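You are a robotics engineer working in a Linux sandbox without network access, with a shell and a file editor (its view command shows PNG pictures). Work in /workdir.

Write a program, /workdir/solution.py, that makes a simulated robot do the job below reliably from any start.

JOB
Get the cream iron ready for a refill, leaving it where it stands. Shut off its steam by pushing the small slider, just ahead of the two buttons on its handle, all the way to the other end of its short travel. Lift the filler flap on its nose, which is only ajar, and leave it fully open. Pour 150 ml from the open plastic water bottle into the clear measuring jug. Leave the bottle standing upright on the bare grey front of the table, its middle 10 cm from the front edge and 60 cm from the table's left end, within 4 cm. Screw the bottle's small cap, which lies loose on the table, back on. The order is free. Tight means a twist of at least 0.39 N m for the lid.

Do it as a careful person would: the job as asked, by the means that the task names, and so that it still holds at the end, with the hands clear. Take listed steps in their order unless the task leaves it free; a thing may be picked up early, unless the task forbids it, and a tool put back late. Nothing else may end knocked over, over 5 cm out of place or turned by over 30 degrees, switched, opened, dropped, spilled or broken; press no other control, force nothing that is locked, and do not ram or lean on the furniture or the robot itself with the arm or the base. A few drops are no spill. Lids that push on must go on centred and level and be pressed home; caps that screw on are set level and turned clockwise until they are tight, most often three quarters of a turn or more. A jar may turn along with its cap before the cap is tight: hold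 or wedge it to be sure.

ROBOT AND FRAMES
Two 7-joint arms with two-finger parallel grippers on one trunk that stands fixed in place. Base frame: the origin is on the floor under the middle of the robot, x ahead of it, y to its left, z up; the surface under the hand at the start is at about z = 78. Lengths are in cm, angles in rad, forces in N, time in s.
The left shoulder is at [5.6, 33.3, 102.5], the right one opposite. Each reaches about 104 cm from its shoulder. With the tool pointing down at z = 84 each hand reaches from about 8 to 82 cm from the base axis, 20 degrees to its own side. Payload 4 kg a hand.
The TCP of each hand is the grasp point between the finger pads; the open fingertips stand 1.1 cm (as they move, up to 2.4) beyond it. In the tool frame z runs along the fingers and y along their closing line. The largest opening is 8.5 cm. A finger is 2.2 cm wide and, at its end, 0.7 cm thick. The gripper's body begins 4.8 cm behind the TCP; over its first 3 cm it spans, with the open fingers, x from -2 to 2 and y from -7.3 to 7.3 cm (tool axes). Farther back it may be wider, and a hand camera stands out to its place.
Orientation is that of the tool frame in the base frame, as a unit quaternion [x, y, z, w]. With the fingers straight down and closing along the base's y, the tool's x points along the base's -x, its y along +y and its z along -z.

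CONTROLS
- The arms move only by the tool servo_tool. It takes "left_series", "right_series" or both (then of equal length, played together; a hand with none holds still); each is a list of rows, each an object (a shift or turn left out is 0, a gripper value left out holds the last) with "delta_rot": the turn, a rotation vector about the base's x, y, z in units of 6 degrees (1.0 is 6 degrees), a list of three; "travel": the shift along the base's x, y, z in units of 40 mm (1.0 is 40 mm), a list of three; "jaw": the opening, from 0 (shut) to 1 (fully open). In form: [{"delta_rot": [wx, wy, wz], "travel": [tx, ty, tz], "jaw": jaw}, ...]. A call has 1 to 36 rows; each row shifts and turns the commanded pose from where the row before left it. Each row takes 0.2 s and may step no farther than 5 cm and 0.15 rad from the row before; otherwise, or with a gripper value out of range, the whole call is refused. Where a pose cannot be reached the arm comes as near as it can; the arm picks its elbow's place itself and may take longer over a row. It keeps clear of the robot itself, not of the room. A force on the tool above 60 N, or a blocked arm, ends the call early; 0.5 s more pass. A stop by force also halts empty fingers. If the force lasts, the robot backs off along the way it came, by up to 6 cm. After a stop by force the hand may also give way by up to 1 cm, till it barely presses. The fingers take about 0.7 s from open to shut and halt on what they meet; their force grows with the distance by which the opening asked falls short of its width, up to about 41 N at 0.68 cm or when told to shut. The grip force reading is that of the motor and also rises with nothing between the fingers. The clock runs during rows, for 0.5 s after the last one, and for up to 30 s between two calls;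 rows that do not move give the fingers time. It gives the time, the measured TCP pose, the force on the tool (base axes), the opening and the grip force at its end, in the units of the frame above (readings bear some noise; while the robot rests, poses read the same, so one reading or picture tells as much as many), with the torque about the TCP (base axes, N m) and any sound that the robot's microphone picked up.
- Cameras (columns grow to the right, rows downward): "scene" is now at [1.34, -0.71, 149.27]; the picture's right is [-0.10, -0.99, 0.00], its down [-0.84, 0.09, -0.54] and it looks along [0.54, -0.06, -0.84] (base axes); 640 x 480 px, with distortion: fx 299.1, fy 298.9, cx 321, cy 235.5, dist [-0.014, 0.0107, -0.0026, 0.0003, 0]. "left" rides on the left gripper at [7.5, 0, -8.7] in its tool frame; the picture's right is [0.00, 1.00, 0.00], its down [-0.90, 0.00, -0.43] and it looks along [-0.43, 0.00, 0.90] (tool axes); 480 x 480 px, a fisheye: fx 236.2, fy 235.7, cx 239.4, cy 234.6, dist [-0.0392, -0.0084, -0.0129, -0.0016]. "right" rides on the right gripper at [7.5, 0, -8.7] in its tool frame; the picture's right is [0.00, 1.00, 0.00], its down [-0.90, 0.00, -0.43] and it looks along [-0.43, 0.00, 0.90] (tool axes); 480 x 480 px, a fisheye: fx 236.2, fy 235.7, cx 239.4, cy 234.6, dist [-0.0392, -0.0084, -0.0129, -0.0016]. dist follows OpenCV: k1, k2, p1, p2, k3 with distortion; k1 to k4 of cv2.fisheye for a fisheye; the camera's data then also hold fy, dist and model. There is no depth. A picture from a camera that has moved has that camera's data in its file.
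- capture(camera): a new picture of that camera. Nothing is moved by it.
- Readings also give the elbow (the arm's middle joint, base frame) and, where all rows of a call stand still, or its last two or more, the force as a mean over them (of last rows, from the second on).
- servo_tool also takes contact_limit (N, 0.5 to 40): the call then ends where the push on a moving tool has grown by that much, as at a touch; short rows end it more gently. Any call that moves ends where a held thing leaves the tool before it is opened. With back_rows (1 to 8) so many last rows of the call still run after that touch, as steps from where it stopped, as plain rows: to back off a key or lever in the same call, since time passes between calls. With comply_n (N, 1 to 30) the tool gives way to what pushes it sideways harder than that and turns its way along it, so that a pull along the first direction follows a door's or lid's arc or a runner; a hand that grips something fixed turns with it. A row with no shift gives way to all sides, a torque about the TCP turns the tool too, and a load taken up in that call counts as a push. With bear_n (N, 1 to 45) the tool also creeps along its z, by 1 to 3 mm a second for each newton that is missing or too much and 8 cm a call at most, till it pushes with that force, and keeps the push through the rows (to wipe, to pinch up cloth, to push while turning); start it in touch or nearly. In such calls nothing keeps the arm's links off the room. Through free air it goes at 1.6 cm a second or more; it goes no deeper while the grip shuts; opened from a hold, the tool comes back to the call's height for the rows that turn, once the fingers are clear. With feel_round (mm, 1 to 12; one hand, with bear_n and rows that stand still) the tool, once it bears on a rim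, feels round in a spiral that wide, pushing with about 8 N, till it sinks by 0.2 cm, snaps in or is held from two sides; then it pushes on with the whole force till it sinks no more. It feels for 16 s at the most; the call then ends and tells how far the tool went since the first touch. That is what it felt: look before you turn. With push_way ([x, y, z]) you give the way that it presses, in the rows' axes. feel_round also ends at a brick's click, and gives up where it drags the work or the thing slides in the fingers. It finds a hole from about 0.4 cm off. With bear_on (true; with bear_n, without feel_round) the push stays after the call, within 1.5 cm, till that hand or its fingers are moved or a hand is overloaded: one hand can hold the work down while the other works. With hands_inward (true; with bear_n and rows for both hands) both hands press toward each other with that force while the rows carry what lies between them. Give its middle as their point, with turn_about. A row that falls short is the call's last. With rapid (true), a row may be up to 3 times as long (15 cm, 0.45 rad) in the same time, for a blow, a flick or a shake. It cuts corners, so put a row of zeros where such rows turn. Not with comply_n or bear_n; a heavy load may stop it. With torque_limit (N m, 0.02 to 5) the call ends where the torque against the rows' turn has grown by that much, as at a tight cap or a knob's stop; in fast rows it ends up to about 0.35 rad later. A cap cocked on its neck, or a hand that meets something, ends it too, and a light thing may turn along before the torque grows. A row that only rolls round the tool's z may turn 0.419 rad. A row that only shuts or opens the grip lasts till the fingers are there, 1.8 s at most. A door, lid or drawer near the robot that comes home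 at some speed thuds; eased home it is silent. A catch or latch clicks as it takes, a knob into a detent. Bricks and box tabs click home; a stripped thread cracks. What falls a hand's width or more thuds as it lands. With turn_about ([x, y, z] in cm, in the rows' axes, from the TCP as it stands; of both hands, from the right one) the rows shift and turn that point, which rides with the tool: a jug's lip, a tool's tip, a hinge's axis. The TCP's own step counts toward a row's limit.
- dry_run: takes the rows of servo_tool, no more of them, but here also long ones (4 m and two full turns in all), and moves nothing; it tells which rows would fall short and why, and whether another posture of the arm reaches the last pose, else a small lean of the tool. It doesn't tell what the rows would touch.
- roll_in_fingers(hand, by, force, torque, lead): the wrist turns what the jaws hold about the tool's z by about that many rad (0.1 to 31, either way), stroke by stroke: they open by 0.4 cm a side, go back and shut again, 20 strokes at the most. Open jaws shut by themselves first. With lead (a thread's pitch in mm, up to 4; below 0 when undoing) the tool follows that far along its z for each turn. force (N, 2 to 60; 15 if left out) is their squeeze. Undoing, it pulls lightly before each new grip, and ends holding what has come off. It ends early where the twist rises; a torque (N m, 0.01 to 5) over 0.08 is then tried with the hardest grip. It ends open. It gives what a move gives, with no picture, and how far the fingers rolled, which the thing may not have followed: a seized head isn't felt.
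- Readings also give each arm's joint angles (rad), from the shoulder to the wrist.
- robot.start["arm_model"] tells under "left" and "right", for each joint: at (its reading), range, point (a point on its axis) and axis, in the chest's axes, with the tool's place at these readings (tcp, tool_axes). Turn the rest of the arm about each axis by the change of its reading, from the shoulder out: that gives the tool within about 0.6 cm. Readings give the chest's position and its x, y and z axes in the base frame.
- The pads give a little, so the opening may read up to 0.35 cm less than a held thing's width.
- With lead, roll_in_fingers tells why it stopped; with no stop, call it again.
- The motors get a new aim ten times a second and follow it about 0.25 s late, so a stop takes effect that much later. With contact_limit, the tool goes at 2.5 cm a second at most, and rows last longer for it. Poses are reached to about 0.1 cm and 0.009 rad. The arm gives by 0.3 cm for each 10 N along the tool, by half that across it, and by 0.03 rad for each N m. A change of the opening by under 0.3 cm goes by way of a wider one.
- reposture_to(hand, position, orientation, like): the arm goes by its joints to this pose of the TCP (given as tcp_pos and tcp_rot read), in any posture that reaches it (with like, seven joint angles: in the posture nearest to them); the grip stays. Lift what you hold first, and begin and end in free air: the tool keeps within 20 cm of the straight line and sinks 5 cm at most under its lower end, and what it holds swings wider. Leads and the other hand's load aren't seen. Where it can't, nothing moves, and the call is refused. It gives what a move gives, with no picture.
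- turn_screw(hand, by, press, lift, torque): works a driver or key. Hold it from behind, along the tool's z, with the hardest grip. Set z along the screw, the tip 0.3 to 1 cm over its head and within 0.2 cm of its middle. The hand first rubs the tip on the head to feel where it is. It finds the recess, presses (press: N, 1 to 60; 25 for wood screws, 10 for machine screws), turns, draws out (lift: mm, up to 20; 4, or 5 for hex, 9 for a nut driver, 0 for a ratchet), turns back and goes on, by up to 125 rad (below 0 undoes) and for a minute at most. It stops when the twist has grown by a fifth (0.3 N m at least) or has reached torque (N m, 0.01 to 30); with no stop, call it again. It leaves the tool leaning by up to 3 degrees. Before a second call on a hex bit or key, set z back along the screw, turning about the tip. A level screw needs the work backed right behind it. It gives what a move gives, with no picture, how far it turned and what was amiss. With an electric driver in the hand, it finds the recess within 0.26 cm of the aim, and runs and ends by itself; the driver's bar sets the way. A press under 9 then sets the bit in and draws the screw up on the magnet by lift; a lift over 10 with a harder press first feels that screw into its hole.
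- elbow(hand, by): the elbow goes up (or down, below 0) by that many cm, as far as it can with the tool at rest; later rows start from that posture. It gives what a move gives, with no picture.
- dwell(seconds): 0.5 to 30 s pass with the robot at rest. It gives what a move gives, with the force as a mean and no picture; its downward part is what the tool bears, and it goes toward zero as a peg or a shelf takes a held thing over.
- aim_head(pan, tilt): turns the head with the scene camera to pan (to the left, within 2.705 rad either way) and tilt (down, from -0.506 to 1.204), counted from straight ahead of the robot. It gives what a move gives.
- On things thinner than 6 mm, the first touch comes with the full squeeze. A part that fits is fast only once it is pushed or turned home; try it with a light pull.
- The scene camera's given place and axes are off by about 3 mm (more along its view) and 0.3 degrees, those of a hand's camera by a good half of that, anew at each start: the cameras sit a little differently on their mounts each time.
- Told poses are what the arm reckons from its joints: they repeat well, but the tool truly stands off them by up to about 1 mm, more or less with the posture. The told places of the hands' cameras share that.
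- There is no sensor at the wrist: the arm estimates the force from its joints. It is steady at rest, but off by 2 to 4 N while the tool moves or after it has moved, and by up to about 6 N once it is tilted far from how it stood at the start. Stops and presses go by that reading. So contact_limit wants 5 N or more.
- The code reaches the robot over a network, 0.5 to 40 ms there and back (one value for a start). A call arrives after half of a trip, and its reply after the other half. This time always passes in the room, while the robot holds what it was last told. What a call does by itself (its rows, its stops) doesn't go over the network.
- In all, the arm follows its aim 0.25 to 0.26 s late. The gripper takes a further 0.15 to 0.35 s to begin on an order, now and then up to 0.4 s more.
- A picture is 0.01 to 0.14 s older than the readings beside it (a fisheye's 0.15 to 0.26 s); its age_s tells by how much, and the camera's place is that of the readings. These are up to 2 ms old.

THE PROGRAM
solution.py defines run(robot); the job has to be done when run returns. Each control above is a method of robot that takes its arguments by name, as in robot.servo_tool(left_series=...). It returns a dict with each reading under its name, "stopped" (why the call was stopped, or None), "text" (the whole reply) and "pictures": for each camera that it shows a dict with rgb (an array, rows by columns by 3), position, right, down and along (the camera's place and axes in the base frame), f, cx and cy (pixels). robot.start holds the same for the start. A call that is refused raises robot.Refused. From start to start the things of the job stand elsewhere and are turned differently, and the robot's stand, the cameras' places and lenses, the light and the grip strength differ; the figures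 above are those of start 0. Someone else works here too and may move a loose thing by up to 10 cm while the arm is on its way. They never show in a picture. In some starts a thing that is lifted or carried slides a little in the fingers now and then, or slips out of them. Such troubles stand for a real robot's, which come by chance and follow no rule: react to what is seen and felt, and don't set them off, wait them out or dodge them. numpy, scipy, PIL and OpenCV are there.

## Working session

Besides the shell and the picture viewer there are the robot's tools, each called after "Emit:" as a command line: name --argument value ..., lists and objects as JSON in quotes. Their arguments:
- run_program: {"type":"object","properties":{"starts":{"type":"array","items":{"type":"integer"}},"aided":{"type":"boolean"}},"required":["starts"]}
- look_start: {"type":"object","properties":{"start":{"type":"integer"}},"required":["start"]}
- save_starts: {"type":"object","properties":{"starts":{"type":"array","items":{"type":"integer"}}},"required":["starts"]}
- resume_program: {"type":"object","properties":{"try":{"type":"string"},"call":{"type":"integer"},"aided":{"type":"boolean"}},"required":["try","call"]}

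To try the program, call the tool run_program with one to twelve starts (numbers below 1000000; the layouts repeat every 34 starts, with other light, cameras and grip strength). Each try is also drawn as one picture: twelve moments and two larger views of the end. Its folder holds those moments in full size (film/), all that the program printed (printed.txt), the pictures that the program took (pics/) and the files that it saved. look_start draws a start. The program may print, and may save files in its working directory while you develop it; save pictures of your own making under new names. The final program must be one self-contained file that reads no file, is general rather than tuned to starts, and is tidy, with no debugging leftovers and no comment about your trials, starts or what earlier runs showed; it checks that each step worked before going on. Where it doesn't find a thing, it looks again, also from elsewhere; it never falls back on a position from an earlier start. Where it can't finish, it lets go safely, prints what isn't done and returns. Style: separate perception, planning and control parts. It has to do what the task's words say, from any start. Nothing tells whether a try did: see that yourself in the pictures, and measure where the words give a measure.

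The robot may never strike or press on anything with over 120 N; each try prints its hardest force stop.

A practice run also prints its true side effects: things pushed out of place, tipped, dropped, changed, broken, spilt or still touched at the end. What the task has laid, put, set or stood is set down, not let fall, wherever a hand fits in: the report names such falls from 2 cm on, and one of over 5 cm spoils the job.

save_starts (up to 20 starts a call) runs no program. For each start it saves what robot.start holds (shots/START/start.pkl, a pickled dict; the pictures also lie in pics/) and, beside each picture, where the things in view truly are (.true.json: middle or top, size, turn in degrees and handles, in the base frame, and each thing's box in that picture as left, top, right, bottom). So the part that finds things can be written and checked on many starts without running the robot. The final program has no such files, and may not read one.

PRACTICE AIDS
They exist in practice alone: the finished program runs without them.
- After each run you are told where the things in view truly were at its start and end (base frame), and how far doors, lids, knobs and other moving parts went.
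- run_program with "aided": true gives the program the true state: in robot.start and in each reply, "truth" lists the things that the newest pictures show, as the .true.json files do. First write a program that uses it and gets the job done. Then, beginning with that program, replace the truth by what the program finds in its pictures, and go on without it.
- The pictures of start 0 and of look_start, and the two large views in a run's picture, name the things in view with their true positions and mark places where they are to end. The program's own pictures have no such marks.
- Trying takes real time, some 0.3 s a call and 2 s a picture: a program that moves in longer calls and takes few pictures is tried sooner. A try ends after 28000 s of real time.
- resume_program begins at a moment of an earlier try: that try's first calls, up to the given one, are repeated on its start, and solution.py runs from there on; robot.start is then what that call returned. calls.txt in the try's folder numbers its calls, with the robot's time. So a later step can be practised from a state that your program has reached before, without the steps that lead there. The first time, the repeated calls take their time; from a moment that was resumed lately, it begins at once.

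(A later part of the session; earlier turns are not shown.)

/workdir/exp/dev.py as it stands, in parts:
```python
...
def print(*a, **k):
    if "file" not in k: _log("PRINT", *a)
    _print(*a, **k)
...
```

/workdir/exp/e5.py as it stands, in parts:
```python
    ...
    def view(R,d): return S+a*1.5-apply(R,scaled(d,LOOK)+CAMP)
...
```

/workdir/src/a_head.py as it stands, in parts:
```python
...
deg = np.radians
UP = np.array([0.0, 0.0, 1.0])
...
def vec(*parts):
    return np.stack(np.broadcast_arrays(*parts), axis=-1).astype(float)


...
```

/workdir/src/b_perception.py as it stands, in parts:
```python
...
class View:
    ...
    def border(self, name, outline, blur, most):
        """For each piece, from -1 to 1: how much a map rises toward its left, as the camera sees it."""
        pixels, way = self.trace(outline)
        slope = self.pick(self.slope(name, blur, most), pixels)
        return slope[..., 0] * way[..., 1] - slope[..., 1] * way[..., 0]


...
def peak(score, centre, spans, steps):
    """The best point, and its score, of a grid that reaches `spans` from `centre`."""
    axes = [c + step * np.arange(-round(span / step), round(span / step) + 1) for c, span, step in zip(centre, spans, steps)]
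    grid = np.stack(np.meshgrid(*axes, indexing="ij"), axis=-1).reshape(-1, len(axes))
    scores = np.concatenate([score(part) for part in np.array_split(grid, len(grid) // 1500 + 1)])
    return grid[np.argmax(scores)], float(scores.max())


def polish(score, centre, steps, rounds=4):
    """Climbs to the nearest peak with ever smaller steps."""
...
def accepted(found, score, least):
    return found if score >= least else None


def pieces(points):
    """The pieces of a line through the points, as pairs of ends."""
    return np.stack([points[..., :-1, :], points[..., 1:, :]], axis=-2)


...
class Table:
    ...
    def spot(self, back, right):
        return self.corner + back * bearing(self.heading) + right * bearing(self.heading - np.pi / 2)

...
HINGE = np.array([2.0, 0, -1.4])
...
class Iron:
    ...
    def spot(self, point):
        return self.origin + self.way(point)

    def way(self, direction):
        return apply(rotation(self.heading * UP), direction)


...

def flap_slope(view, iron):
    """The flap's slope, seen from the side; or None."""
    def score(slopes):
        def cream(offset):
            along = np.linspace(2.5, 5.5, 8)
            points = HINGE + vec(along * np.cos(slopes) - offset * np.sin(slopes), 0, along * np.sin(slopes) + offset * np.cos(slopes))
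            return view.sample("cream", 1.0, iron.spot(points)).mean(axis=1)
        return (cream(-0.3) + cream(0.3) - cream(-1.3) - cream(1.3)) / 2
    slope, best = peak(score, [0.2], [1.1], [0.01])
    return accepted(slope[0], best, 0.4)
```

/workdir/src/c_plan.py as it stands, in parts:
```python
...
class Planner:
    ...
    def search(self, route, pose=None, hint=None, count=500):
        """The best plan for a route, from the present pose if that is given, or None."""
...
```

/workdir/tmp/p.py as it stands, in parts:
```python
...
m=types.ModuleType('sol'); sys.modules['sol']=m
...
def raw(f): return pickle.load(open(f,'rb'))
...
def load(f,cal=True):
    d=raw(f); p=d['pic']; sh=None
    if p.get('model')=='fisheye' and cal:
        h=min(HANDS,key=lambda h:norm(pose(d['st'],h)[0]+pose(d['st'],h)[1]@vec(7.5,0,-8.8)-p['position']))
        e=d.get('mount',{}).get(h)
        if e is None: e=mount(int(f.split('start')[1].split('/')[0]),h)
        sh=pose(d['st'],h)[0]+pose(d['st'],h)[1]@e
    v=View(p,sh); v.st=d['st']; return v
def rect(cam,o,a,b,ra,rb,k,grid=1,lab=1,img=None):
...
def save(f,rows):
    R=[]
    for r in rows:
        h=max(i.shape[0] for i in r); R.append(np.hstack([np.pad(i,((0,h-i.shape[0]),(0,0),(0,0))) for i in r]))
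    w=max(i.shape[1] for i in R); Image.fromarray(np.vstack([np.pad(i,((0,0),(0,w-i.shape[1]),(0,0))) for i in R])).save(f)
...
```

```bash
cd /workdir && cat src/d_routes.py; cat tmp/a1.py; cat tmp/a4.py
```

```text
# ======================================================================================
# Planning: the scene, the water, and the routes of the job
# ======================================================================================

HOVER = TABLE_TOP + 32.0     # level tools begin and end their routes at this height
PARK = {"left": vec(38, 42, 122), "right": vec(38, -42, 122)}
CARRY = 2.5                  # the open bottle travels this far above the table
GRIP_PITCH = deg(8)
READY_TILT, FULL_TILT = deg(68), deg(93)
POUR_TIME, POUR_SLACK = 4.0, 6.0    # s at the full tilt of each go, and ml that may be missing
CAP_DROP = 2.45              # from the TCP down to the held cap's lower edge
CAP_TURN = 2.1               # the first turn of the cap, made by the wrist


@dataclass
class Scene:
    """What is known of the table and the things on it; a thing's place is its foot."""
    table: Table = None
    bottle: np.ndarray = None
    jug: np.ndarray = None
    handle: float = None
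    cap: np.ndarray = None
    iron: Iron = None

    def goal(self):
        return self.table.spot(GOAL_FROM_FRONT, GOAL_FROM_LEFT)

    def frame(self):
        return self.table or Table(vec(18, 56, TABLE_TOP), 0.0)

    def clutter(self):
        return box(self.frame().corner, self.frame().heading, (0, -300, -100), (300, 300, BOTTLE_HEIGHT + 0.5))

    def obstacles(self):
        """The table, its things, and the room beyond its back and its ends, which is taken to be walled."""
        def block(low, high):
            return box(self.frame().corner, self.frame().heading, low, high)
        found = [("table", block((0, -300, -100), (300, 300, 0))),
                 ("cloth", block((32, -300, -100), (300, 300, 1))),
                 ("room", block((TABLE_DEPTH - 14, -300, -100), (300, 300, 10))),
                 ("room", block((TABLE_DEPTH - 1, -300, -100), (300, 300, 300))),
                 ("room", block((-300, 16, -100), (300, 300, 300))),
                 ("room", block((-300, -300, -100), (300, -TABLE_LENGTH - 16, 300))),
                 ("robot", cylinder(vec(-5, 0, 0), 6, 170)), ("robot", balls(vec(-2, 0, 150)[None], 12)),
                 ("robot", box(np.zeros(3), 0, (-30, -100, 0), (30, 100, 75)))]
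        if self.bottle is not None:
            found += [("bottle", cylinder(self.bottle, BOTTLE_RADIUS, TABLE_TOP + 15)),
                      ("bottle", cylinder(self.bottle, 2.2, TABLE_TOP + BOTTLE_HEIGHT + 0.4))]
        if self.jug is not None:
            top = TABLE_TOP + JUG_RIM[1]
            if self.handle is None:
                found += [("jug", cylinder(self.jug, 7.2, top)), ("jug", cylinder(self.jug, 10.1, top - 0.7))]
            else:
                found += [("jug", cylinder(self.jug + out * bearing(self.handle), radius, top - low))
                          for out, radius, low in ((0, JUG_RIM[0], 0), (-5.2, 2.0, 0), (8.0, 2.3, 0.7))]
        if self.cap is not None:
            found += [("cap", cylinder(self.cap, CAP_RADIUS, TABLE_TOP + CAP_HEIGHT - 0.5))]
        if self.iron is not None:
            found += [("iron", box(self.iron.origin, self.iron.heading, (-20.5, -6.4, -20), (9, 6.4, 1))),
                      ("iron", box(self.iron.origin, self.iron.heading, (2, -2, -20), (6, 2, 3.5))),
                      ("cord", cylinder(self.iron.spot(vec(-16, -3, 0)), 6, self.iron.origin[2] + 4.5))]
        return found


@dataclass
class Grip:
    """How the bottle sits in a hand."""
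    foot: np.ndarray     # in the tool frame
    frame: np.ndarray    # the tool's frame when the bottle is upright and the fingers point along x

    @staticmethod
    def nominal():
        frame = tool_frame(0.0, GRIP_PITCH)
        return Grip(-GRIP_HEIGHT * UP @ frame, frame)

    def axis(self):
        return UP @ self.frame

    def stand(self, pos, rot):
        """The foot and the heading of the bottle at a pose of the tool."""
        return pos + apply(rot, self.foot), heading_of(apply(rot, self.frame[0]))

    def leg(self, foot, heading, lean=np.eye(3)):
        rot = lean @ rotation(scaled(heading, UP)) @ self.frame
        load = np.array([(*(self.foot + height * self.axis()), radius) for height, radius in
                         ((2.6, 3.0), (6.5, 3.3), (10, 3.3), (13, 3.2), (16, 2.3), (19.5, 1.7))])
        return Leg(foot - apply(rot, self.foot), rot, ("table", "cloth"), 6.4, load, ("bottle",))


def volume_below(level):
    heights = np.arange(BOTTLE_INSIDE[0, 0], BOTTLE_HEIGHT, 0.01)
    return np.pi * (inner_radius(heights[heights < level]) ** 2).sum() * 0.01


def volume_kept(tilts):
    """What the bottle holds when it is tilted so far."""
    heights = np.arange(BOTTLE_INSIDE[0, 0], BOTTLE_HEIGHT, 0.05)
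    radii = inner_radius(heights)
    surface = radii[-1] - (BOTTLE_HEIGHT - heights) / np.tan(np.asarray(tilts)[..., None])
    angles = np.arccos(np.clip(surface / radii, -1, 1))
    return (radii ** 2 * (angles - np.sin(angles) * np.cos(angles))).sum(axis=-1) * 0.05


def tilt_keeping(volume):
    tilts = np.linspace(FULL_TILT, READY_TILT, 200)
    return float(np.interp(volume, volume_kept(tilts), tilts))


def hovering(pos, height=HOVER):
    return flat(pos) + height * UP


def camera_on(target, rot, distance):
    """Where the TCP stands when the hand's camera looks at the target from that distance."""
    return target - apply(rot, vec(7.5, 0, -8.7) + scaled(distance, unit(vec(-0.43, 0, 0.9))))


def park_stage(hand):
    def build(_, heading):
        return [Leg(PARK[hand], tool_frame(heading, deg(70)))], 0
    return {"heading": (-0.1, 0.1)}, build


def look_stage(target, heading):
    def build(_, aside, pitch, distance):
        rot = tool_frame(heading + aside, pitch)
        return [Leg(camera_on(target, rot, distance), rot)], 5 * aside ** 2
    return {"aside": (-0.8, 0.8), "pitch": (0.3, 1.2), "distance": (40, 55)}, build


def withdraw_stage(opening):
    """Back along the fingers, then up and out of the clutter."""
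    def build(last, back, x, y, height):
        behind = last.pos - scaled(back, last.rot[..., 2])
        clear = vec(behind[:, 0] + x, behind[:, 1] + y, np.maximum(behind[:, 2], height))
        legs = [Leg(behind, last.rot, ("bottle", "cap", "table", "cloth", "iron"), opening), Leg(clear, last.rot, (), opening)]
        return legs, 0.3 * np.abs(back - 10) + 0.2 * np.hypot(x, y) + (HOVER - height)
    return {"back": (2, 14), "x": (-12, 12), "y": (-12, 12), "height": (HOVER - 6, HOVER)}, build


# ----------------------------------------------------------------------------------- bottle

def fetch_legs(foot, heading):
    """From above and behind, to just short of the standing bottle, to the grip."""
    rot = tool_frame(heading, GRIP_PITCH)
    grip = foot + GRIP_HEIGHT * UP
    short = grip - 11 * rot[..., 2]
    return [Leg(hovering(short - 2 * bearing(heading)), rot), Leg(short, rot), Leg(grip, rot, ("bottle",))]


def fetch_stage(foot):
    return {"heading": (-np.pi, np.pi)}, lambda _, heading: (fetch_legs(foot, heading), 0)


def carry_legs(scene, grip, last, end, turn, bend):
    """By a bent way, low over the table, while the hand turns; with a cost for nearing the table's edge."""
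    start, heading = grip.stand(last.pos, last.rot)
    via = (start + end) / 2 + scaled(bend, unit(np.cross(UP, end - start)))
    legs = [grip.leg(hovering(foot, TABLE_TOP + CARRY), heading + share * turn) for foot, share in ((start, 0), (via, 0.5), (end, 1))]
    inward = ((foot - scene.table.corner) @ bearing(scene.table.heading) for foot in (via, end))
    return legs, np.abs(turn) + 0.1 * np.abs(bend) + sum(4 * np.maximum(0, 5 - depth) for depth in inward)


def tilted_leg(grip, jug, heading, way, tilt):
    """The bottle tilted toward `way`, its lip a little short of the jug's middle and above its rim."""
    lean = rotation(scaled(tilt, np.cross(UP, bearing(way))))
    above = np.interp(tilt, [READY_TILT, FULL_TILT], [6.0, 3.0])
    lip = jug + (JUG_RIM[1] + above) * UP - 1.3 * bearing(way)
    return grip.leg(lip - apply(lean, BOTTLE_HEIGHT * UP + 1.2 * bearing(way)), heading, lean)


def pour_stage(scene, grip):
    """To the jug's side, over it and back. A tilt about the fingers' length is best, as it cannot turn the bottle in them."""
    def build(last, turn, bend, way):
        heading = grip.stand(last.pos, last.rot)[1] + turn
        legs, cost = carry_legs(scene, grip, last, scene.jug - 13.0 * bearing(heading + way), turn, bend)
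        tilted = [tilted_leg(grip, scene.jug, heading, heading + way, tilt) for tilt in (READY_TILT, FULL_TILT, READY_TILT)]
        return legs + tilted + legs[-1:], cost + 80 * np.cos(way) ** 2
    return {"turn": (-2.8, 2.8), "bend": (-25, 25), "way": (-1.9, 1.9)}, build


def stand_stage(scene, grip):
    """To the goal, down, and away with the open hand."""
    def build(last, goal_turn, goal_bend, goal_x, goal_y):
        heading, goal = grip.stand(last.pos, last.rot)[1] + goal_turn, scene.goal() + vec(goal_x, goal_y, 0)
        legs, cost = carry_legs(scene, grip, last, goal, goal_turn, goal_bend)
        leave = [replace(leg, gone=("bottle",)) for leg in fetch_legs(goal, heading)[1::-1]]
        return legs + [grip.leg(goal, heading)] + leave, cost + 3 * (goal_x ** 2 + goal_y ** 2)
    return {"goal_turn": (-2.8, 2.8), "goal_bend": (-25, 25), "goal_x": (-1.7, 1.7), "goal_y": (-1.7, 1.7)}, build


# -------------------------------------------------------------------------------------- cap

def downward(heading):
    return tool_frame(heading, np.pi / 2)


def cap_leg(pos, heading, *near):
    return Leg(pos, downward(heading), near, 3.2, np.array([(0, 0, 1.6, 1.6)]), ("cap", "holder"))


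def pick_stage(cap, shoulder):
    """From above, down to the cap, and up with it."""
    def build(_, heading, inward):
        rot = downward(heading)
        hover = hovering(cap + scaled(inward, unit(flat(shoulder - cap))), HOVER - 4)
        legs = [Leg(hover, rot), Leg(cap + 9 * UP, rot, ("cap",)), Leg(cap + CAP_DROP * UP, rot, ("cap", "table", "cloth"), 5.0)]
        return [replace(leg, gone=("holder",)) for leg in legs] + [cap_leg(cap + 9 * UP, heading, "table", "cloth")], 0.2 * inward
    return {"heading": (-np.pi, np.pi), "inward": (0, 20)}, build


def screw_stage(bottle):
    """With the cap to over the bottle's neck, down onto it, and round by the cap's first turn."""
    def build(last, turn):
        heading = heading_of(last.rot[..., 0]) + turn
        neck = bottle + (BOTTLE_HEIGHT + CAP_DROP - 0.6) * UP
        aside = flat(last.pos - bottle)
        legs = [cap_leg(neck + 6 * UP + scaled(np.minimum(10.0, norm(aside)), unit(aside)), heading, "bottle"),
                cap_leg(neck + 6 * UP, heading, "bottle")]
        legs += [Leg(neck, downward(heading - share * CAP_TURN), ("bottle", "holder"), 4.5, gone=("cap",)) for share in (0, 0.5, 1)]
        return legs, np.abs(turn)
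    return {"turn": (-1.5, 1.5)}, build


# ------------------------------------------------------------------------------------- iron

def slider_legs(iron, pitch, push):
    """Two places to look from, then the shut fingertips' lower edge over, behind and against the slider."""
    rot = tool_frame(iron.heading, pitch)
    way = iron.way(SLIDER_WAY)
    behind = iron.origin + 0.3 * np.cross(way, iron.way(vec(0, 1, 0))) - 1.0 * way - apply(rot, vec(-1.1, 0, 2.4))
    middle = iron.spot(vec(1.5, 0, 0))
    return ([Leg(camera_on(middle, rot, 28), rot), Leg(camera_on(middle, rot, 20), rot, ("iron",))]
            + [Leg(pos, rot, ("iron",), 0.0) for pos in (behind + 2 * UP, behind, behind + (1.0 + push) * way)])


def slider_stage(iron):
    return {"pitch": (deg(42), deg(58))}, lambda _, pitch: (slider_legs(iron, pitch, 1.0), 200 * (pitch - deg(50)) ** 2)


# The way of the finger's upper edge under the flap, as distance and slope from the hinge.
FLAP_STROKE = ((8.4, -44), (6.16, -42), (5.2, -28), (4.6, -10), (4.5, 10), (4.5, 30), (4.5, 44))


def flap_legs(iron, side, pitch, aside, last):
    """From the iron's left (side 1) or right, the shut fingers go in ahead of the nose and lift the flap."""
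    rot = tool_frame(iron.heading - side * np.pi / 2 + aside, pitch, side * deg(25))
    edge = apply(rot, vec(1.1, 0.7 * side, 1.4))
    stroke = [iron.spot(HINGE + reach * vec(np.cos(deg(slope)), 0, np.sin(deg(slope)))) - edge
              for reach, slope in FLAP_STROKE + ((4.5, last),)]
    wait = stroke[0] + iron.way(vec(0, 11 * side, 2))
    away = stroke[-1] + iron.way(vec(1.5, 0, -1.5))
    return ([Leg(hovering(wait + iron.way(vec(0, 4 * side, 0))), rot), Leg(wait, rot)]
            + [Leg(pos, rot, ("iron",), 0.0) for pos in stroke + [away, wait]])


def flap_stage(iron, side):
    def build(_, pitch, aside):
        return flap_legs(iron, side, pitch, aside, 52), 300 * (pitch - deg(10)) ** 2 + 300 * aside ** 2
    return {"pitch": (deg(5), deg(18)), "aside": (-0.2, 0.2)}, build
exec(open('/workdir/tmp/p.py').read())
def stretched(v,S):
    w=copy.copy(v); w.pos=v.pos/S; w.axes=S[:,None]*v.axes; return w
import re
for run in('010_start0','010_start3','010_start5','010_start7'):
    fs=[f for f in sorted(glob.glob(f'runs/{run}/p*.pkl'))]; k=0; prev=None
    for f in fs:
        d=raw(f)
        if 'held_bottle' in d['chain'] and 'grasp_bottle' in d['chain']:
            for g in(prev,f):
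                h=g.split('_')[-1][:-4]; v=load(g); p,R=pose(v.st,h); T={t['name']:t for t in v.st['truth']}['water bottle']
                hd=heading_of(R[:,2]); turn=rotation(-hd*UP); c=turn@(np.array(T['centre'])-p)
                w=v.carried(turn,flat(p)+78*UP,np.zeros(3)); out=[]
                for S in ([vec(1,1,1)] if g==prev else [vec(1,0.94,1),vec(1.06,0.94,1),vec(1,0.92,1)]):
                    u=stretched(w,S); foot,ax=find_held_bottle(u,10.5*UP); u=stretched(w.carried(rotation(vec(0,-ax[0],0)),foot*S,np.zeros(3)),S)
                    out.append(f'mid {((foot+10.65*ax)*S)[:2]} z {foot[2]:.2f} lean {np.degrees(ax[0]):.1f} lv {find_level(u,np.zeros(3),5,17) or 0:.2f}')
                print(g[5:],v.st[h+'_grip_width'],v.st[h+'_gripper_force'],c[:2],T['tilt'],*out,sep=' | ')
        prev=f
exec(open('/workdir/tmp/p.py').read())
def drum(view,feet,radius,height,blur,top=None):
    top=top or radius
    above=view.pos[2]>feet[...,2].mean()+height
    if above: o=joined(arc(view,feet,radius,0,-1.4,1.4,9),arc(view,feet,top,height,1.7,2*np.pi-1.7,9),flanks(view,feet,(radius,0),(radius,height*0.8),1))
    else: o=joined(arc(view,feet,radius,0,2*np.pi-1.7,1.7,9),arc(view,feet,top,height,1.4,-1.4,9),flanks(view,feet,(radius,0),(radius,height*0.8),3))
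    return view.border('yellow',o,blur,0.4).mean(axis=-1)
def fit(views,r,h,g,sp,top=None):
    sc=lambda b:lambda f:np.mean([drum(v,f,r,h,b,top) for v in views],axis=0)
    f,_=peak(sc(2.),g,sp,[0.1]*3); return polish(sc(1.),f,0.05*np.sign(sp),3)
pairs=[('runs/008_start1/c3.pkl','runs/008_start1/h0.pkl','right'),('runs/008_start4/c3.pkl','runs/008_start4/h0.pkl','right')]
for run in('010_start0','010_start3','010_start5','010_start7'):
    fs=sorted(glob.glob(f'runs/{run}/p*.pkl')); ch=[raw(f)['chain'] for f in fs]
    i=max(i for i,c in enumerate(ch) if c[:2]==['held_cap','cap_bottle']); pairs.append((fs[i],fs[i+2],fs[i].split('_')[-1][:-4]))
rows=[]
for a,b,h in pairs:
    t,s=load(a),load(b); p,R=pose(t.st,h); T={x['name']:x for x in s.st['truth']}; T.update({x['name']:x for x in t.st['truth']})
    c=np.array(T['lid']['centre'])-0.65*UP; c[2]=(c[2]+T['lid']['foot_top_z'][0]+T['lid']['foot_top_z'][1]-1.3)/3; bt=flat(np.array(T['water bottle']['centre']))+97.755*UP; X=rotation(-heading_of(R[:,0])*UP)
    print(a,'drop',round(p[2]-c[2],2),'rel heading',wrap(heading_of(R[:,0])-heading_of(c-s.pos)).round(1))
    for top in(1.6,1.5,1.42):
        f1,s1=fit([t],1.6,1.3,p-2.45*UP,[1,1,0.8],top); f2,s2=fit([t,s],1.6,1.3,p-2.45*UP,[1,1,0.8],top); print('   cap',top,X@(f1-c),round(s1,2),'joint',X@(f2-c),round(s2,2))
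    r1,q1=fit([t],1.57,0.39,bt,[1,1,0]); r2=find_ring(s,bt+0.195*UP,[1,1,0.3])-0.195*UP
    sc=lambda f:drum(t,f,1.57,0.39,1.)+s.border('yellow',band(s,f,1.57,0.39),1.,0.3).mean(axis=1)
    r3,_=polish(sc,r1,[0.1]*3); print('   ring top',X@(r1-bt),round(q1,2),'side',X@(r2-bt),'joint',X@(r3-bt))
    rows.append(crop(s,f2-1.5*UP,60,4,[arc(s,f2,1.6,0,-np.pi,np.pi,30),arc(s,f2,1.5,1.3,-np.pi,np.pi,30)]))
save('tmp/a.png',[rows[:3],rows[3:]])
```

```bash
cd /workdir && grep -n -E "flap|PRINT" runs/010_start3/log.txt | cut -c1-220 | tail -40; echo; grep -n -E "flap|PRINT" runs/010_start7/log.txt | cut -c1-220 | tail -30; echo;  grep -n -E "flap|PRINT" runs/010_start0/log.txt | cut -c1-220 | tail -30; echo; head -60 runs/010_start5/log.txt | cut -c1-220
```

```text
454:[ 460.0  1234] p070_right look_at_nose<inspect_iron<open_flap
457:[ 463.1  1240] p071_right look_at_nose<inspect_iron<open_flap
463:[ 470.0  1250] PLAN left ['flap_stage'] 500 1.1s (12, {'pitch': 0.23, 'aside': 0.01})
476:[ 470.0  1250] PLAN left ['flap_stage'] 500 0.4s None
477:[ 470.0  1251] PLAN right ['flap_stage'] 500 0.4s None
478:[ 470.0  1251] PLAN right ['flap_stage'] 500 0.4s None
482:[ 482.1  1275] p072_left open_flap
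483:[ 482.1  1275]    flap_slope -0.900 score 0.53/0.4 
496:[ 504.5  1320] p073_left open_flap
497:[ 504.5  1320]    flap_slope -0.900 score 0.56/0.4 
510:[ 527.5  1380] p074_left open_flap
511:[ 527.5  1380]    flap_slope 0.090 score 0.32/0.4 REJECTED
512:[ 527.5  1380] PRINT While opening the filler flap: the flap is not seen open.
542:[ 551.1  1426] p078_right look_at_nose<inspect_iron<open_flap
545:[ 554.2  1432] p079_right look_at_nose<inspect_iron<open_flap
550:[ 559.7  1442] PLAN left ['flap_stage'] 500 1.1s (13, {'pitch': 0.23, 'aside': 0.01})
563:[ 559.7  1442] PLAN left ['flap_stage'] 500 0.4s None
564:[ 559.7  1442] PLAN right ['flap_stage'] 500 0.4s None
565:[ 559.7  1443] PLAN right ['flap_stage'] 500 0.4s None
569:[ 572.3  1461] p080_left open_flap
570:[ 572.3  1461]    flap_slope -0.900 score 0.49/0.4 
583:[ 594.7  1499] p081_left open_flap
584:[ 594.7  1499]    flap_slope -0.900 score 0.57/0.4 
597:[ 617.0  1544] p082_left open_flap
598:[ 617.0  1544]    flap_slope -0.900 score 0.38/0.4 REJECTED
599:[ 617.0  1544] PRINT While opening the filler flap: the flap is not seen open.
628:[ 639.2  1583] p086_right look_at_nose<inspect_iron<open_flap
631:[ 642.3  1590] p087_right look_at_nose<inspect_iron<open_flap
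636:[ 647.1  1600] PLAN left ['flap_stage'] 500 1.1s (13, {'pitch': 0.24, 'aside': 0.01})
649:[ 647.1  1600] PLAN left ['flap_stage'] 500 0.4s None
650:[ 647.1  1601] PLAN right ['flap_stage'] 500 0.4s None
651:[ 647.1  1601] PLAN right ['flap_stage'] 500 0.4s None
655:[ 659.1  1623] p088_left open_flap
656:[ 659.1  1623]    flap_slope -0.900 score 0.55/0.4 
669:[ 681.3  1672] p089_left open_flap
670:[ 681.3  1672]    flap_slope -0.900 score 0.54/0.4 
683:[ 703.6  1740] p090_left open_flap
684:[ 703.6  1740]    flap_slope 0.120 score 0.33/0.4 REJECTED
685:[ 703.6  1740] PRINT While opening the filler flap: the flap is not seen open.
708:[ 722.5  1781] PRINT Not done: opening the filler flap

359:[ 376.6  1144]    flap_slope 1.010 score 0.37/0.4 REJECTED
360:[ 376.6  1144] PRINT While opening the filler flap: the flap is not seen open.
391:[ 402.0  1192] p066_right look_at_nose<inspect_iron<open_flap
394:[ 405.1  1198] p067_right look_at_nose<inspect_iron<open_flap
400:[ 411.4  1209] PLAN left ['flap_stage'] 500 1.1s (13, {'pitch': 0.23, 'aside': 0.01})
413:[ 411.4  1209] PLAN left ['flap_stage'] 500 0.4s None
414:[ 411.4  1209] PLAN right ['flap_stage'] 500 0.4s None
415:[ 411.4  1210] PLAN right ['flap_stage'] 500 0.4s None
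419:[ 423.3  1228] p068_left open_flap
420:[ 423.3  1228]    flap_slope 1.020 score 0.37/0.4 REJECTED
421:[ 423.3  1228] PRINT While opening the filler flap: the flap is not seen open.
451:[ 445.8  1272] p072_right look_at_nose<inspect_iron<open_flap
454:[ 448.9  1280] p073_right look_at_nose<inspect_iron<open_flap
460:[ 455.3  1293] PLAN left ['flap_stage'] 500 1.1s (13, {'pitch': 0.23, 'aside': 0.01})
473:[ 455.3  1293] PLAN left ['flap_stage'] 500 0.4s None
474:[ 455.3  1294] PLAN right ['flap_stage'] 500 0.4s None
475:[ 455.3  1294] PLAN right ['flap_stage'] 500 0.4s None
479:[ 467.5  1315] p074_left open_flap
480:[ 467.5  1315]    flap_slope 1.000 score 0.35/0.4 REJECTED
481:[ 467.5  1315] PRINT While opening the filler flap: the flap is not seen open.
511:[ 491.1  1363] p078_right look_at_nose<inspect_iron<open_flap
514:[ 495.0  1371] p079_right look_at_nose<inspect_iron<open_flap
520:[ 501.6  1384] PLAN left ['flap_stage'] 500 1.1s (13, {'pitch': 0.25, 'aside': 0.01})
533:[ 501.6  1384] PLAN left ['flap_stage'] 500 0.4s None
534:[ 501.6  1385] PLAN right ['flap_stage'] 500 0.4s None
535:[ 501.6  1385] PLAN right ['flap_stage'] 500 0.4s None
539:[ 513.5  1407] p080_left open_flap
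540:[ 513.5  1407]    flap_slope 0.960 score 0.37/0.4 REJECTED
541:[ 513.5  1407] PRINT While opening the filler flap: the flap is not seen open.
564:[ 531.8  1443] PRINT Not done: opening the filler flap

1:[   2.1     5] p000_scene survey B([48.9, 26.8, 88.6], 0, '') J([35.6, -22.8, 85.2], 0, -120.0) C([34.0, 22.0, 78.6], 0, '') filler flap=20.0
46:[  42.3    83] PRINT While pouring the water: the bottle is not where it was.
89:[  78.8   144] PRINT While pouring the water: the bottle is not where it was.
355:[ 338.4  1141] PRINT While pouring the water: too little water has run.
395:[ 368.0  1193] PRINT While pouring the water: the left arm cannot change its posture (it found no way there; nothing moved).
460:[ 415.1  1290] PRINT While standing the bottle in its place: the bottle is not where it was.
641:[ 616.7  1761] p118_right look_at_nose<shut_steam steam slider=-0.0 filler flap=19.6
648:[ 622.4  1773] PLAN left ['flap_stage'] 500 1.1s (14, {'pitch': 0.24, 'aside': 0.01})
661:[ 622.4  1773] PLAN left ['flap_stage'] 500 0.4s None
662:[ 622.4  1774] PLAN right ['flap_stage'] 500 0.4s None
663:[ 622.4  1774] PLAN right ['flap_stage'] 500 0.4s None
667:[ 635.0  1796] p119_left open_flap
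668:[ 635.0  1796]    flap_slope -0.570 score 0.81/0.4 
681:[ 657.0  1857] p120_left open_flap filler flap=100.0
682:[ 657.0  1857]    flap_slope 0.950 score 0.46/0.4 
694:[ 668.3  1879] PRINT Not done: pouring the water

[   2.1     4] p000_scene survey B([41.6, 14.0, 88.6], 0, '') J([36.5, -38.5, 85.2], 0, -102.0) C([39.0, 22.0, 78.6], 0, '') filler flap=20.0
[   2.1     5]    find_mount [ 7.47 -0.07 -8.32] score 0.14/0.09 
[   2.1     5] p001_left survey
[   2.1     6]    find_mount [ 7.65 -0.04 -8.81] score 0.16/0.09 
[   2.1     6] p002_right survey
[   2.1     7] PLAN left ['park_stage'] 500 0.1s (1, {'heading': -0.1})
[   8.8    15] repost l 0 [ 38.01  42.06 122.05] w 8.51 F [ 1.3 -2.3 -1. ] q [-1.1 -0.2 -0.5  1.5 -0.3  1.5  0.7] 
[   8.8    15] PLAN right ['park_stage'] 500 0.1s (1, {'heading': 0.1})
[  15.4    23] repost r 0 [ 37.99 -42.03 122.01] w 8.51 F [-0.1 -0.5  1.2] q [-0.1 -0.2  0.2  1.5 -0.1  1.5  0.5] 
[  16.4    26] p003_scene vantages<survey
[  16.4    28] p004_left vantages<survey steam slider=0.8
[  16.4    29] p005_right vantages<survey
[  16.4    30]    find_bottle [41.73 14.18 78.  ] score 0.81/0.5 
[  16.4    30]    find_jug [ 36.85 -37.26  78.  ] score 0.77/0.42 
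[  16.4    30]    find_handle 2.850 score 0.25/0.3 REJECTED
[  16.4    31]    find_cap [ 60.44 -13.07  78.  ] score 0.52/0.45 
[  16.4    31]    find_iron Iron([80.23  2.1  91.5 ],30.0) score 0.80/0.35 
[  16.4    39] PLAN left ['fetch_stage', 'pour_stage', 'stand_stage'] 500 4.1s None
[  16.4    44] PLAN right ['fetch_stage', 'pour_stage', 'stand_stage'] 500 2.9s None
[  16.4    55] PLAN left ['fetch_stage', 'pour_stage', 'stand_stage'] 1500 10.6s None
[  16.4    64] PLAN right ['fetch_stage', 'pour_stage', 'stand_stage'] 1500 8.7s None
[  16.4    65] PLAN left ['fetch_stage', 'stand_stage'] 500 1.5s (3, {'heading': -1.74, 'goal_turn': -0.25, 'goal_bend': 0.6, 'goal_x': -0.29, 'goal_y': -0.32})
[  16.4    65]        leg [ 43.9  26.9 110. ] [-0.9  0.8 -0.6  1.6 -0.8  1.7  2.3]
[  16.4    65]        leg [43.6 24.9 90. ] [-0.8  1.1 -0.5  1.7 -0.7  1.4  2.6]
[  16.4    65]        leg [41.7 14.2 88.5] [-0.7  1.2 -0.6  1.9 -0.8  1.1  2.7]
[  16.4    65]        leg [41.7 14.2 91. ] [-0.7  1.1 -0.6  1.9 -0.8  1.1  2.6]
[  16.4    65]        leg [39.3  6.8 91. ] [-0.5  1.1 -0.6  1.9 -0.9  1.1  2.6]
[  16.4    65]        leg [35.7 -0.  91. ] [-0.3  1.2 -0.7  1.9 -0.9  1.   2.6]
[  16.4    65]        leg [35.7 -0.  88.5] [-0.3  1.2 -0.7  1.9 -0.9  1.   2.7]
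[  16.4    65]        leg [40.1  9.9 90. ] [-0.5  1.2 -0.6  1.7 -0.7  1.2  2.5]
[  16.4    65]        leg [ 40.9  11.7 110. ] [-0.6  0.8 -0.7  1.7 -0.8  1.5  2.2]
[  16.4    67] PLAN right ['fetch_stage', 'stand_stage'] 500 1.2s (5, {'heading': 1.94, 'goal_turn': 0.26, 'goal_bend': -2.16, 'goal_x': -0.06, 'goal_y': 0.32})
[  16.4    67]        leg [ 46.3   2.1 110. ] [-0.3  0.9 -0.8  1.5 -0.9  1.2  2.1]
[  16.4    67]        leg [45.6  4.  90. ] [-0.2  1.2 -0.7  1.6 -0.8  1.1  2.4]
[  16.4    67]        leg [41.7 14.2 88.5] [-0.1  1.3 -0.8  1.6 -1.   0.8  2.5]
[  16.4    67]        leg [41.7 14.2 91. ] [-0.1  1.3 -0.8  1.6 -1.   0.8  2.5]
[  16.4    67]        leg [36.8  8.2 91. ] [-0.2  1.2 -0.8  1.7 -0.9  1.   2.5]
[  16.4    67]        leg [35.9  0.6 91. ] [-0.2  1.2 -0.7  1.7 -0.7  1.2  2.4]
[  16.4    67]        leg [35.9  0.6 88.5] [-0.2  1.2 -0.7  1.7 -0.7  1.2  2.5]
[  16.4    67]        leg [42.3 -8.2 90. ] [-0.3  1.2 -0.6  1.5 -0.6  1.4  2.4]
[  16.4    67]        leg [ 43.5  -9.9 110. ] [-0.4  0.9 -0.7  1.4 -0.7  1.7  2.1]
[  49.5    98] repost l 0 [ 42.14  34.07 112.73] w 8.51 F [ 0.6  0.  -1.6] q [-1.   0.3 -0.5  1.6 -0.5  1.6  1.5] 
[  52.5   103] repost l 0 [ 43.89  26.86 109.99] w 8.51 F [ 0.4  0.7 -1.9] q [-0.9  0.8 -0.6  1.6 -0.8  1.7  2.3] 
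[  53.5   105] p006_left grasp_bottle<take_bottle<move_bottle<pour_water
[  53.5   105]    find_bottle [41.48 13.43 78.  ] score 0.80/0.5 
[  56.5   110] servo_ l 12 [43.32 24.15 90.  ] w 8.51 F [ 1.2  0.8 -0.8] q [-0.8  1.1 -0.5  1.7 -0.7  1.4  2.6] 
[  57.5   113] p007_left grasp_bottle<take_bottle<move_bottle<pour_water
[  57.5   113]    find_bottle [41.66 14.06 78.  ] score 0.88/0.5 
[  60.5   117] servo_ l 12 [41.58 14.06 88.44] w 8.51 F [ 2.9 -0.3 -2.9] q [-0.7  1.2 -0.6  1.9 -0.8  1.1  2.7] 
[  61.5   120] p008_left grasp_bottle<take_bottle<move_bottle<pour_water
[  61.5   120]    find_ring [41.62 14.07 98.07] score 0.71/0.4 
[  63.4   123] servo_ l 1 [41.61 14.1  88.48] w 6.05 F [ 2.5 -0.5 -3.2] q [-0.7  1.2 -0.6  1.9 -0.8  1.1  2.7] 
[  64.5   127] p009_left held_bottle<_held2<check_grip<grasp_bottle B([41.6, 14.0, 88.7], 0, '')
[  64.5   127]    find_ring [ 0.41  0.01 20.14] score 0.71/0.4 
[  64.5   127]    grip foot [ -0.52   0.01 -10.34] lean 2.61
[  66.1   130] servo_ l 5 [41.78 14.52 90.78] w 6.05 F [ 1.6 -1.3 -7.7] q [-0.7  1.2 -0.6  1.9 -0.8  1.2  2.7] 
[  67.1   134] p010_left held_bottle<_held2<check_grip<take_bottle B([41.8, 14.4, 91.0], 2, '')
[  67.1   134]    find_ring [ 0.44  0.01 20.16] score 0.71/0.4 
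[  67.1   134]    grip foot [ -0.5    0.01 -10.33] lean 2.55
[  67.1   136] PLAN left ['stand_stage'] 500 1.4s (1, {'goal_turn': -0.22, 'goal_bend': 0.22, 'goal_x': 0.08, 'goal_y': -0.09})
```

```bash
cd /workdir && cat > tmp/b1.py <<'E'
exec(open('/workdir/tmp/p.py').read())
rows=[]
for run,fs in (('010_start0',(119,120)),('010_start3',(72,73,74)),('010_start7',(68,))):
    for n in fs:
        v=load(f'runs/{run}/p{n:03d}_left.pkl'); rows.append(np.clip(v.rgb,0,255).astype(np.uint8))
save('tmp/a.png',[rows[:3],rows[3:]])
E
python3 tmp/b1.py; grep -n -E "flap_slope|find_nose|open_flap|PRINT" runs/010_start3/log.txt | cut -c1-200 | head -40
```

```text
147:[ 118.5   487] PRINT Poured about 149 ml.
226:[ 176.9   616] PRINT While screwing the cap on: the cap does not sit level between the fingers.
356:[ 354.8  1018]    find_nose Iron([75.14  2.08 91.55],25.6) score 0.92/0.6 
359:[ 357.9  1025]    find_nose Iron([75.12  2.02 91.61],25.8) score 0.90/0.6 
369:[ 372.1  1056]    find_nose Iron([75.2   2.16 91.65],25.7) score 0.88/0.6 
394:[ 390.5  1088] p064_left open_flap
395:[ 390.5  1088]    flap_slope -0.520 score 0.73/0.4 
408:[ 413.1  1138] p065_left open_flap filler flap=100.0
409:[ 413.1  1138]    flap_slope -0.900 score 0.59/0.4 
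422:[ 436.1  1195] p066_left open_flap
423:[ 436.1  1195]    flap_slope -0.900 score 0.33/0.4 REJECTED
424:[ 436.1  1195] PRINT While opening the filler flap: the flap is not seen open.
454:[ 460.0  1234] p070_right look_at_nose<inspect_iron<open_flap
455:[ 460.0  1235]    find_nose Iron([74.99  2.06 91.62],26.7) score 0.74/0.6 
457:[ 463.1  1240] p071_right look_at_nose<inspect_iron<open_flap
458:[ 463.1  1240]    find_nose Iron([74.89  2.12 91.74],26.8) score 0.61/0.6 
482:[ 482.1  1275] p072_left open_flap
483:[ 482.1  1275]    flap_slope -0.900 score 0.53/0.4 
496:[ 504.5  1320] p073_left open_flap
497:[ 504.5  1320]    flap_slope -0.900 score 0.56/0.4 
510:[ 527.5  1380] p074_left open_flap
511:[ 527.5  1380]    flap_slope 0.090 score 0.32/0.4 REJECTED
512:[ 527.5  1380] PRINT While opening the filler flap: the flap is not seen open.
542:[ 551.1  1426] p078_right look_at_nose<inspect_iron<open_flap
543:[ 551.1  1426]    find_nose Iron([74.62  1.85 91.65],27.1) score 0.74/0.6 
545:[ 554.2  1432] p079_right look_at_nose<inspect_iron<open_flap
546:[ 554.2  1432]    find_nose Iron([74.56  1.91 91.67],27.7) score 0.63/0.6 
569:[ 572.3  1461] p080_left open_flap
570:[ 572.3  1461]    flap_slope -0.900 score 0.49/0.4 
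583:[ 594.7  1499] p081_left open_flap
584:[ 594.7  1499]    flap_slope -0.900 score 0.57/0.4 
597:[ 617.0  1544] p082_left open_flap
598:[ 617.0  1544]    flap_slope -0.900 score 0.38/0.4 REJECTED
599:[ 617.0  1544] PRINT While opening the filler flap: the flap is not seen open.
628:[ 639.2  1583] p086_right look_at_nose<inspect_iron<open_flap
629:[ 639.2  1583]    find_nose Iron([74.45  1.72 91.64],26.3) score 0.72/0.6 
631:[ 642.3  1590] p087_right look_at_nose<inspect_iron<open_flap
632:[ 642.3  1590]    find_nose Iron([74.37  1.78 91.68],28.6) score 0.64/0.6 
655:[ 659.1  1623] p088_left open_flap
656:[ 659.1  1623]    flap_slope -0.900 score 0.55/0.4 
```

View /workdir/tmp/a.png

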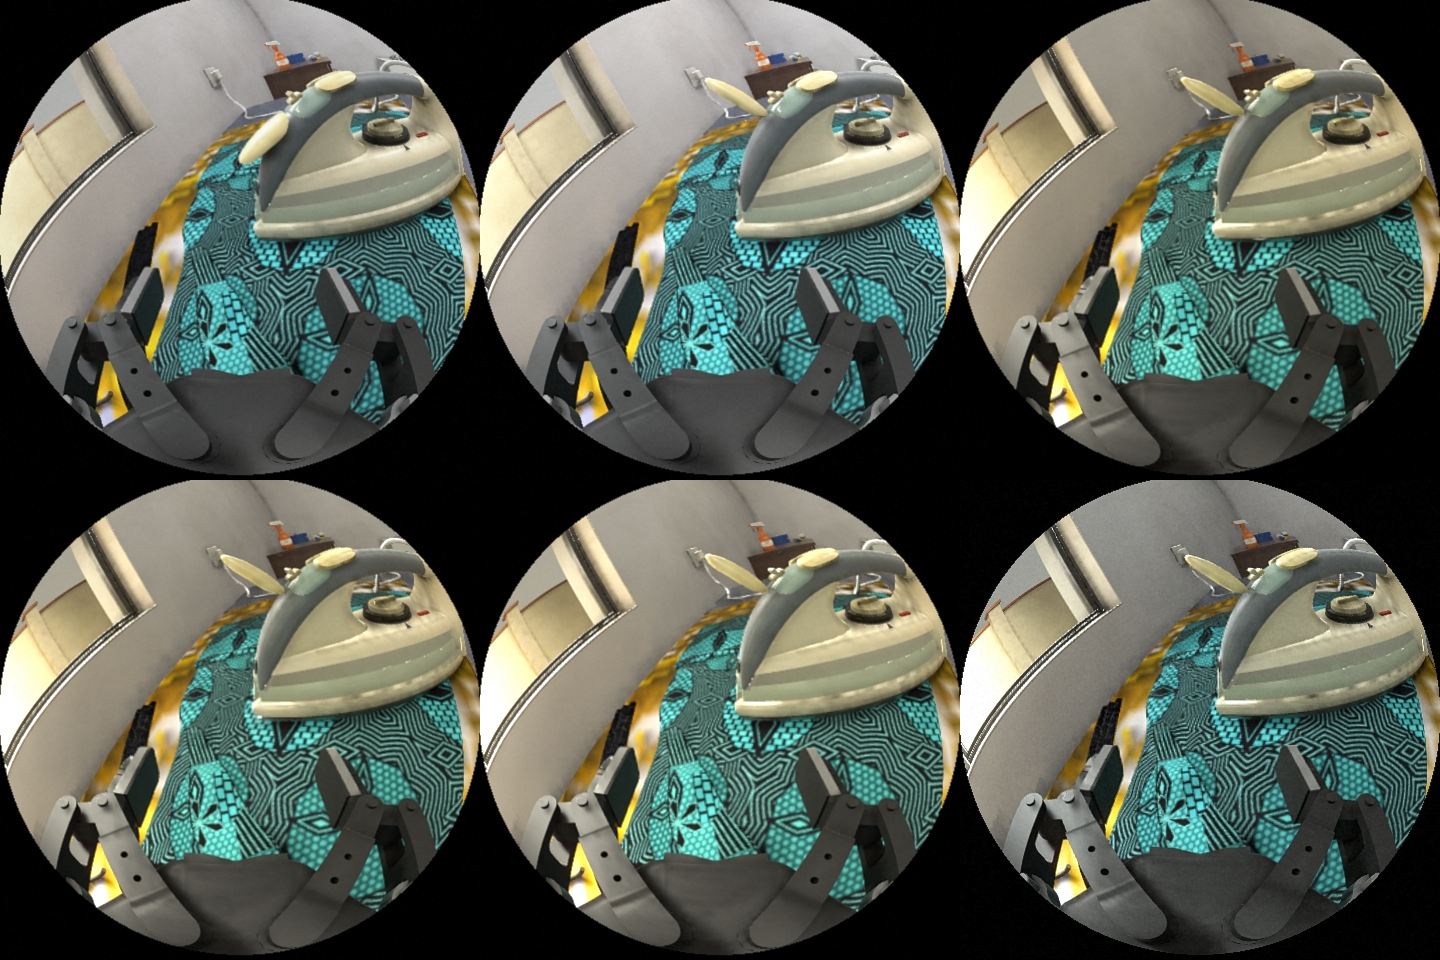

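```bash
cd /workdir && cat > tmp/b1.py <<'E'
exec(open('/workdir/tmp/p.py').read())
rows=[]
import re
def iron_at(run,n):
    last=None
    for l in open(f'runs/{run}/log.txt'):
        if f'p{n:03d}_' in l: return last
        g=re.search(r'find_nose Iron\(\[(.*)\],(.*)\)',l)
        if g: last=Iron(np.array(g[1].split(),float),deg(float(g[2])))
for run,fs in (('010_start0',(119,120)),('010_start3',(64,65,)),('010_start7',(68,)),('010_start5',())):
    for n in fs:
        v=load(f'runs/{run}/p{n:03d}_left.pkl'); ir=iron_at(run,n)
        rows.append(rect(v,ir.spot(HINGE),ir.way(vec(1,0,0)),UP,(-2,8),(-5,7),40,1,1))
save('tmp/a.png',[rows[:3],rows[3:]])
E
python3 tmp/b1.py; grep -n flap_slope runs/010_start5/log.txt;  grep -n flap_slope runs/010_start7/log.txt | head -3
```

```text
532:[ 492.2  1417]    flap_slope -0.520 score 0.84/0.4 
546:[ 514.9  1465]    flap_slope 0.940 score 0.96/0.4 
345:[ 353.5  1092]    flap_slope -0.510 score 0.78/0.4 
359:[ 376.6  1144]    flap_slope 1.010 score 0.37/0.4 REJECTED
420:[ 423.3  1228]    flap_slope 1.020 score 0.37/0.4 REJECTED
```

View /workdir/tmp/a.png

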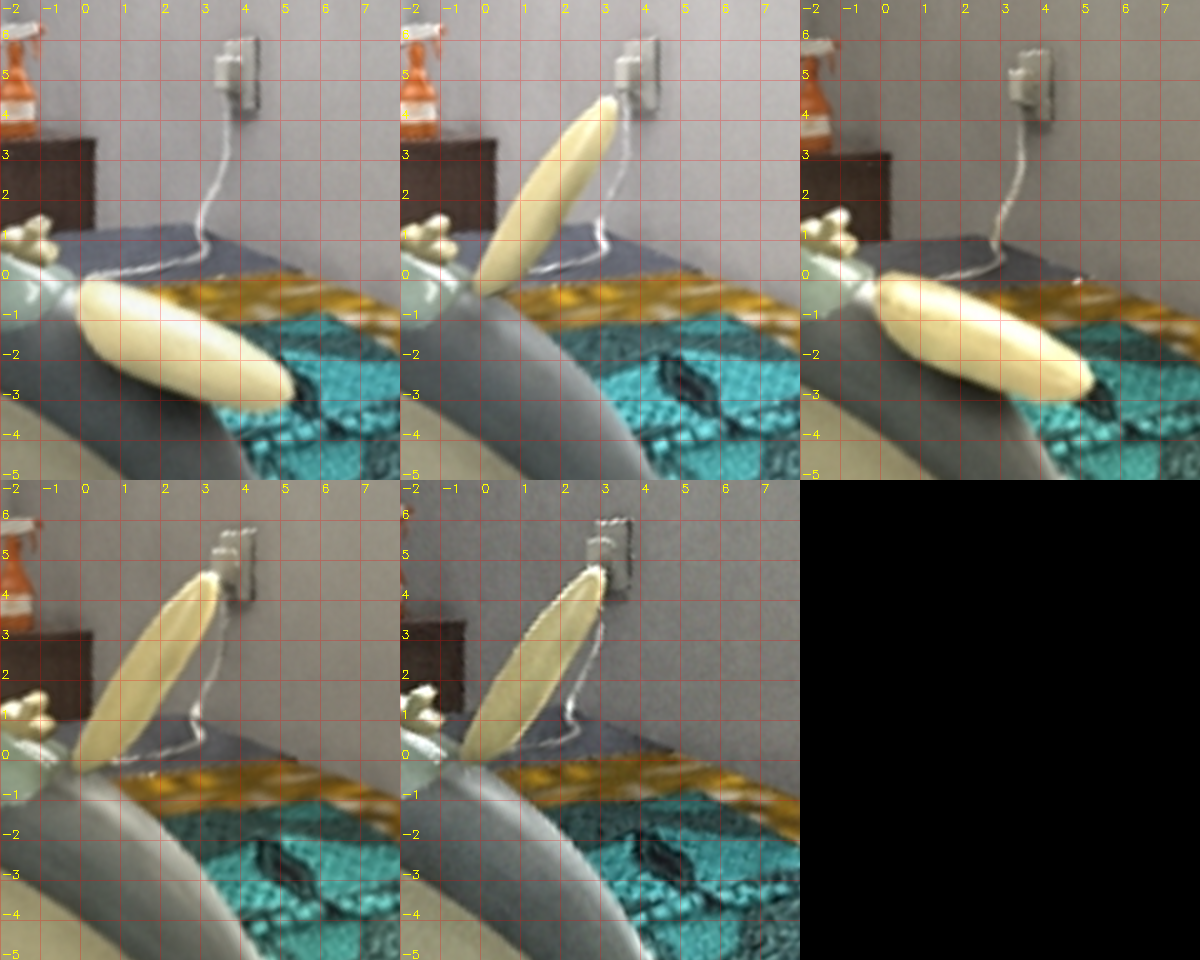

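```bash
cd /workdir && python3 - <<'E'
import re
s=open('src/b_perception.py').read()
i=s.index('def flap_slope')
s=s[:i]+'''def flap_slope(view, iron):
    """The slope of the flap, which from the side is a pale oval; or None."""
    side = np.sign((view.pos - iron.origin) @ iron.way(vec(0, 1, 0)))
    angles = -side * np.linspace(-2.6, 2.6, 25)

    def score(blur):
        def rate(choices):
            slope, width, x, z = choices.T[..., None]
            along, across = 2.8 + 2.9 * np.cos(angles), width * np.sin(angles)
            oval = HINGE + vec(x + along * np.cos(slope) - across * np.sin(slope), 0, z + along * np.sin(slope) + across * np.cos(slope))
            outline = pieces(iron.spot(oval))
            return (view.border("bright", outline, blur, 0.15) + view.border("yellow", outline, blur, 0.1)).mean(axis=1) / 2
        return rate
    choice, _ = peak(score(1.5), [0.25, 0.8, 0, 0], [0.95, 0.15, 0.6, 0.6], [0.05, 0.15, 0.2, 0.2])
    choice, best = polish(score(1.0), choice, [0.02, 0.07, 0.1, 0.1], 3)
    return accepted(choice[0], best, 0.5)
'''
open('src/b_perception.py','w').write(s)
E
cat > tmp/b1.py <<'E'
exec(open('/workdir/tmp/p.py').read())
import re
m.accepted=lambda f,s,l:(f,s)
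def iron_at(run,n):
    last=None
    for l in open(f'runs/{run}/log.txt'):
        if f'p{n:03d}_' in l: return last
        g=re.search(r'find_nose Iron\(\[(.*)\],(.*)\)',l)
        if g: last=Iron(np.array(g[1].split(),float),deg(float(g[2])))
for run in ('010_start0','010_start3','010_start5','010_start7'):
    for f in sorted(glob.glob(f'runs/{run}/p*left.pkl')):
        if raw(f)['chain'][0]=='open_flap':
            n=int(f.split('/p')[-1][:3]); t=time.time(); r=flap_slope(load(f),iron_at(run,n)); print(f,np.degrees(r[0]).round(1),round(r[1],2),round(time.time()-t,2))
E
python3 tmp/b1.py
```

```text
runs/010_start0/p119_left.pkl -26.6 0.69 0.13
runs/010_start0/p120_left.pkl 55.9 0.7 0.12
runs/010_start3/p064_left.pkl -24.9 0.75 0.12
runs/010_start3/p065_left.pkl 56.1 0.79 0.12
runs/010_start3/p066_left.pkl 55.0 0.77 0.12
runs/010_start3/p072_left.pkl 56.7 0.81 0.12
runs/010_start3/p073_left.pkl 56.4 0.8 0.12
runs/010_start3/p074_left.pkl 55.6 0.78 0.11
runs/010_start3/p080_left.pkl 56.7 0.8 0.12
runs/010_start3/p081_left.pkl 55.6 0.77 0.12
runs/010_start3/p082_left.pkl 56.4 0.8 0.12
runs/010_start3/p088_left.pkl 56.1 0.77 0.12
runs/010_start3/p089_left.pkl 55.6 0.76 0.11
runs/010_start3/p090_left.pkl 55.6 0.77 0.12
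runs/010_start5/p090_left.pkl -24.6 0.76 0.12
runs/010_start5/p091_left.pkl 56.4 0.84 0.12
runs/010_start7/p061_left.pkl -24.4 0.76 0.12
runs/010_start7/p062_left.pkl 56.1 0.83 0.12
runs/010_start7/p068_left.pkl 56.4 0.83 0.12
runs/010_start7/p074_left.pkl 55.9 0.81 0.12
runs/010_start7/p080_left.pkl 55.9 0.84 0.12
```

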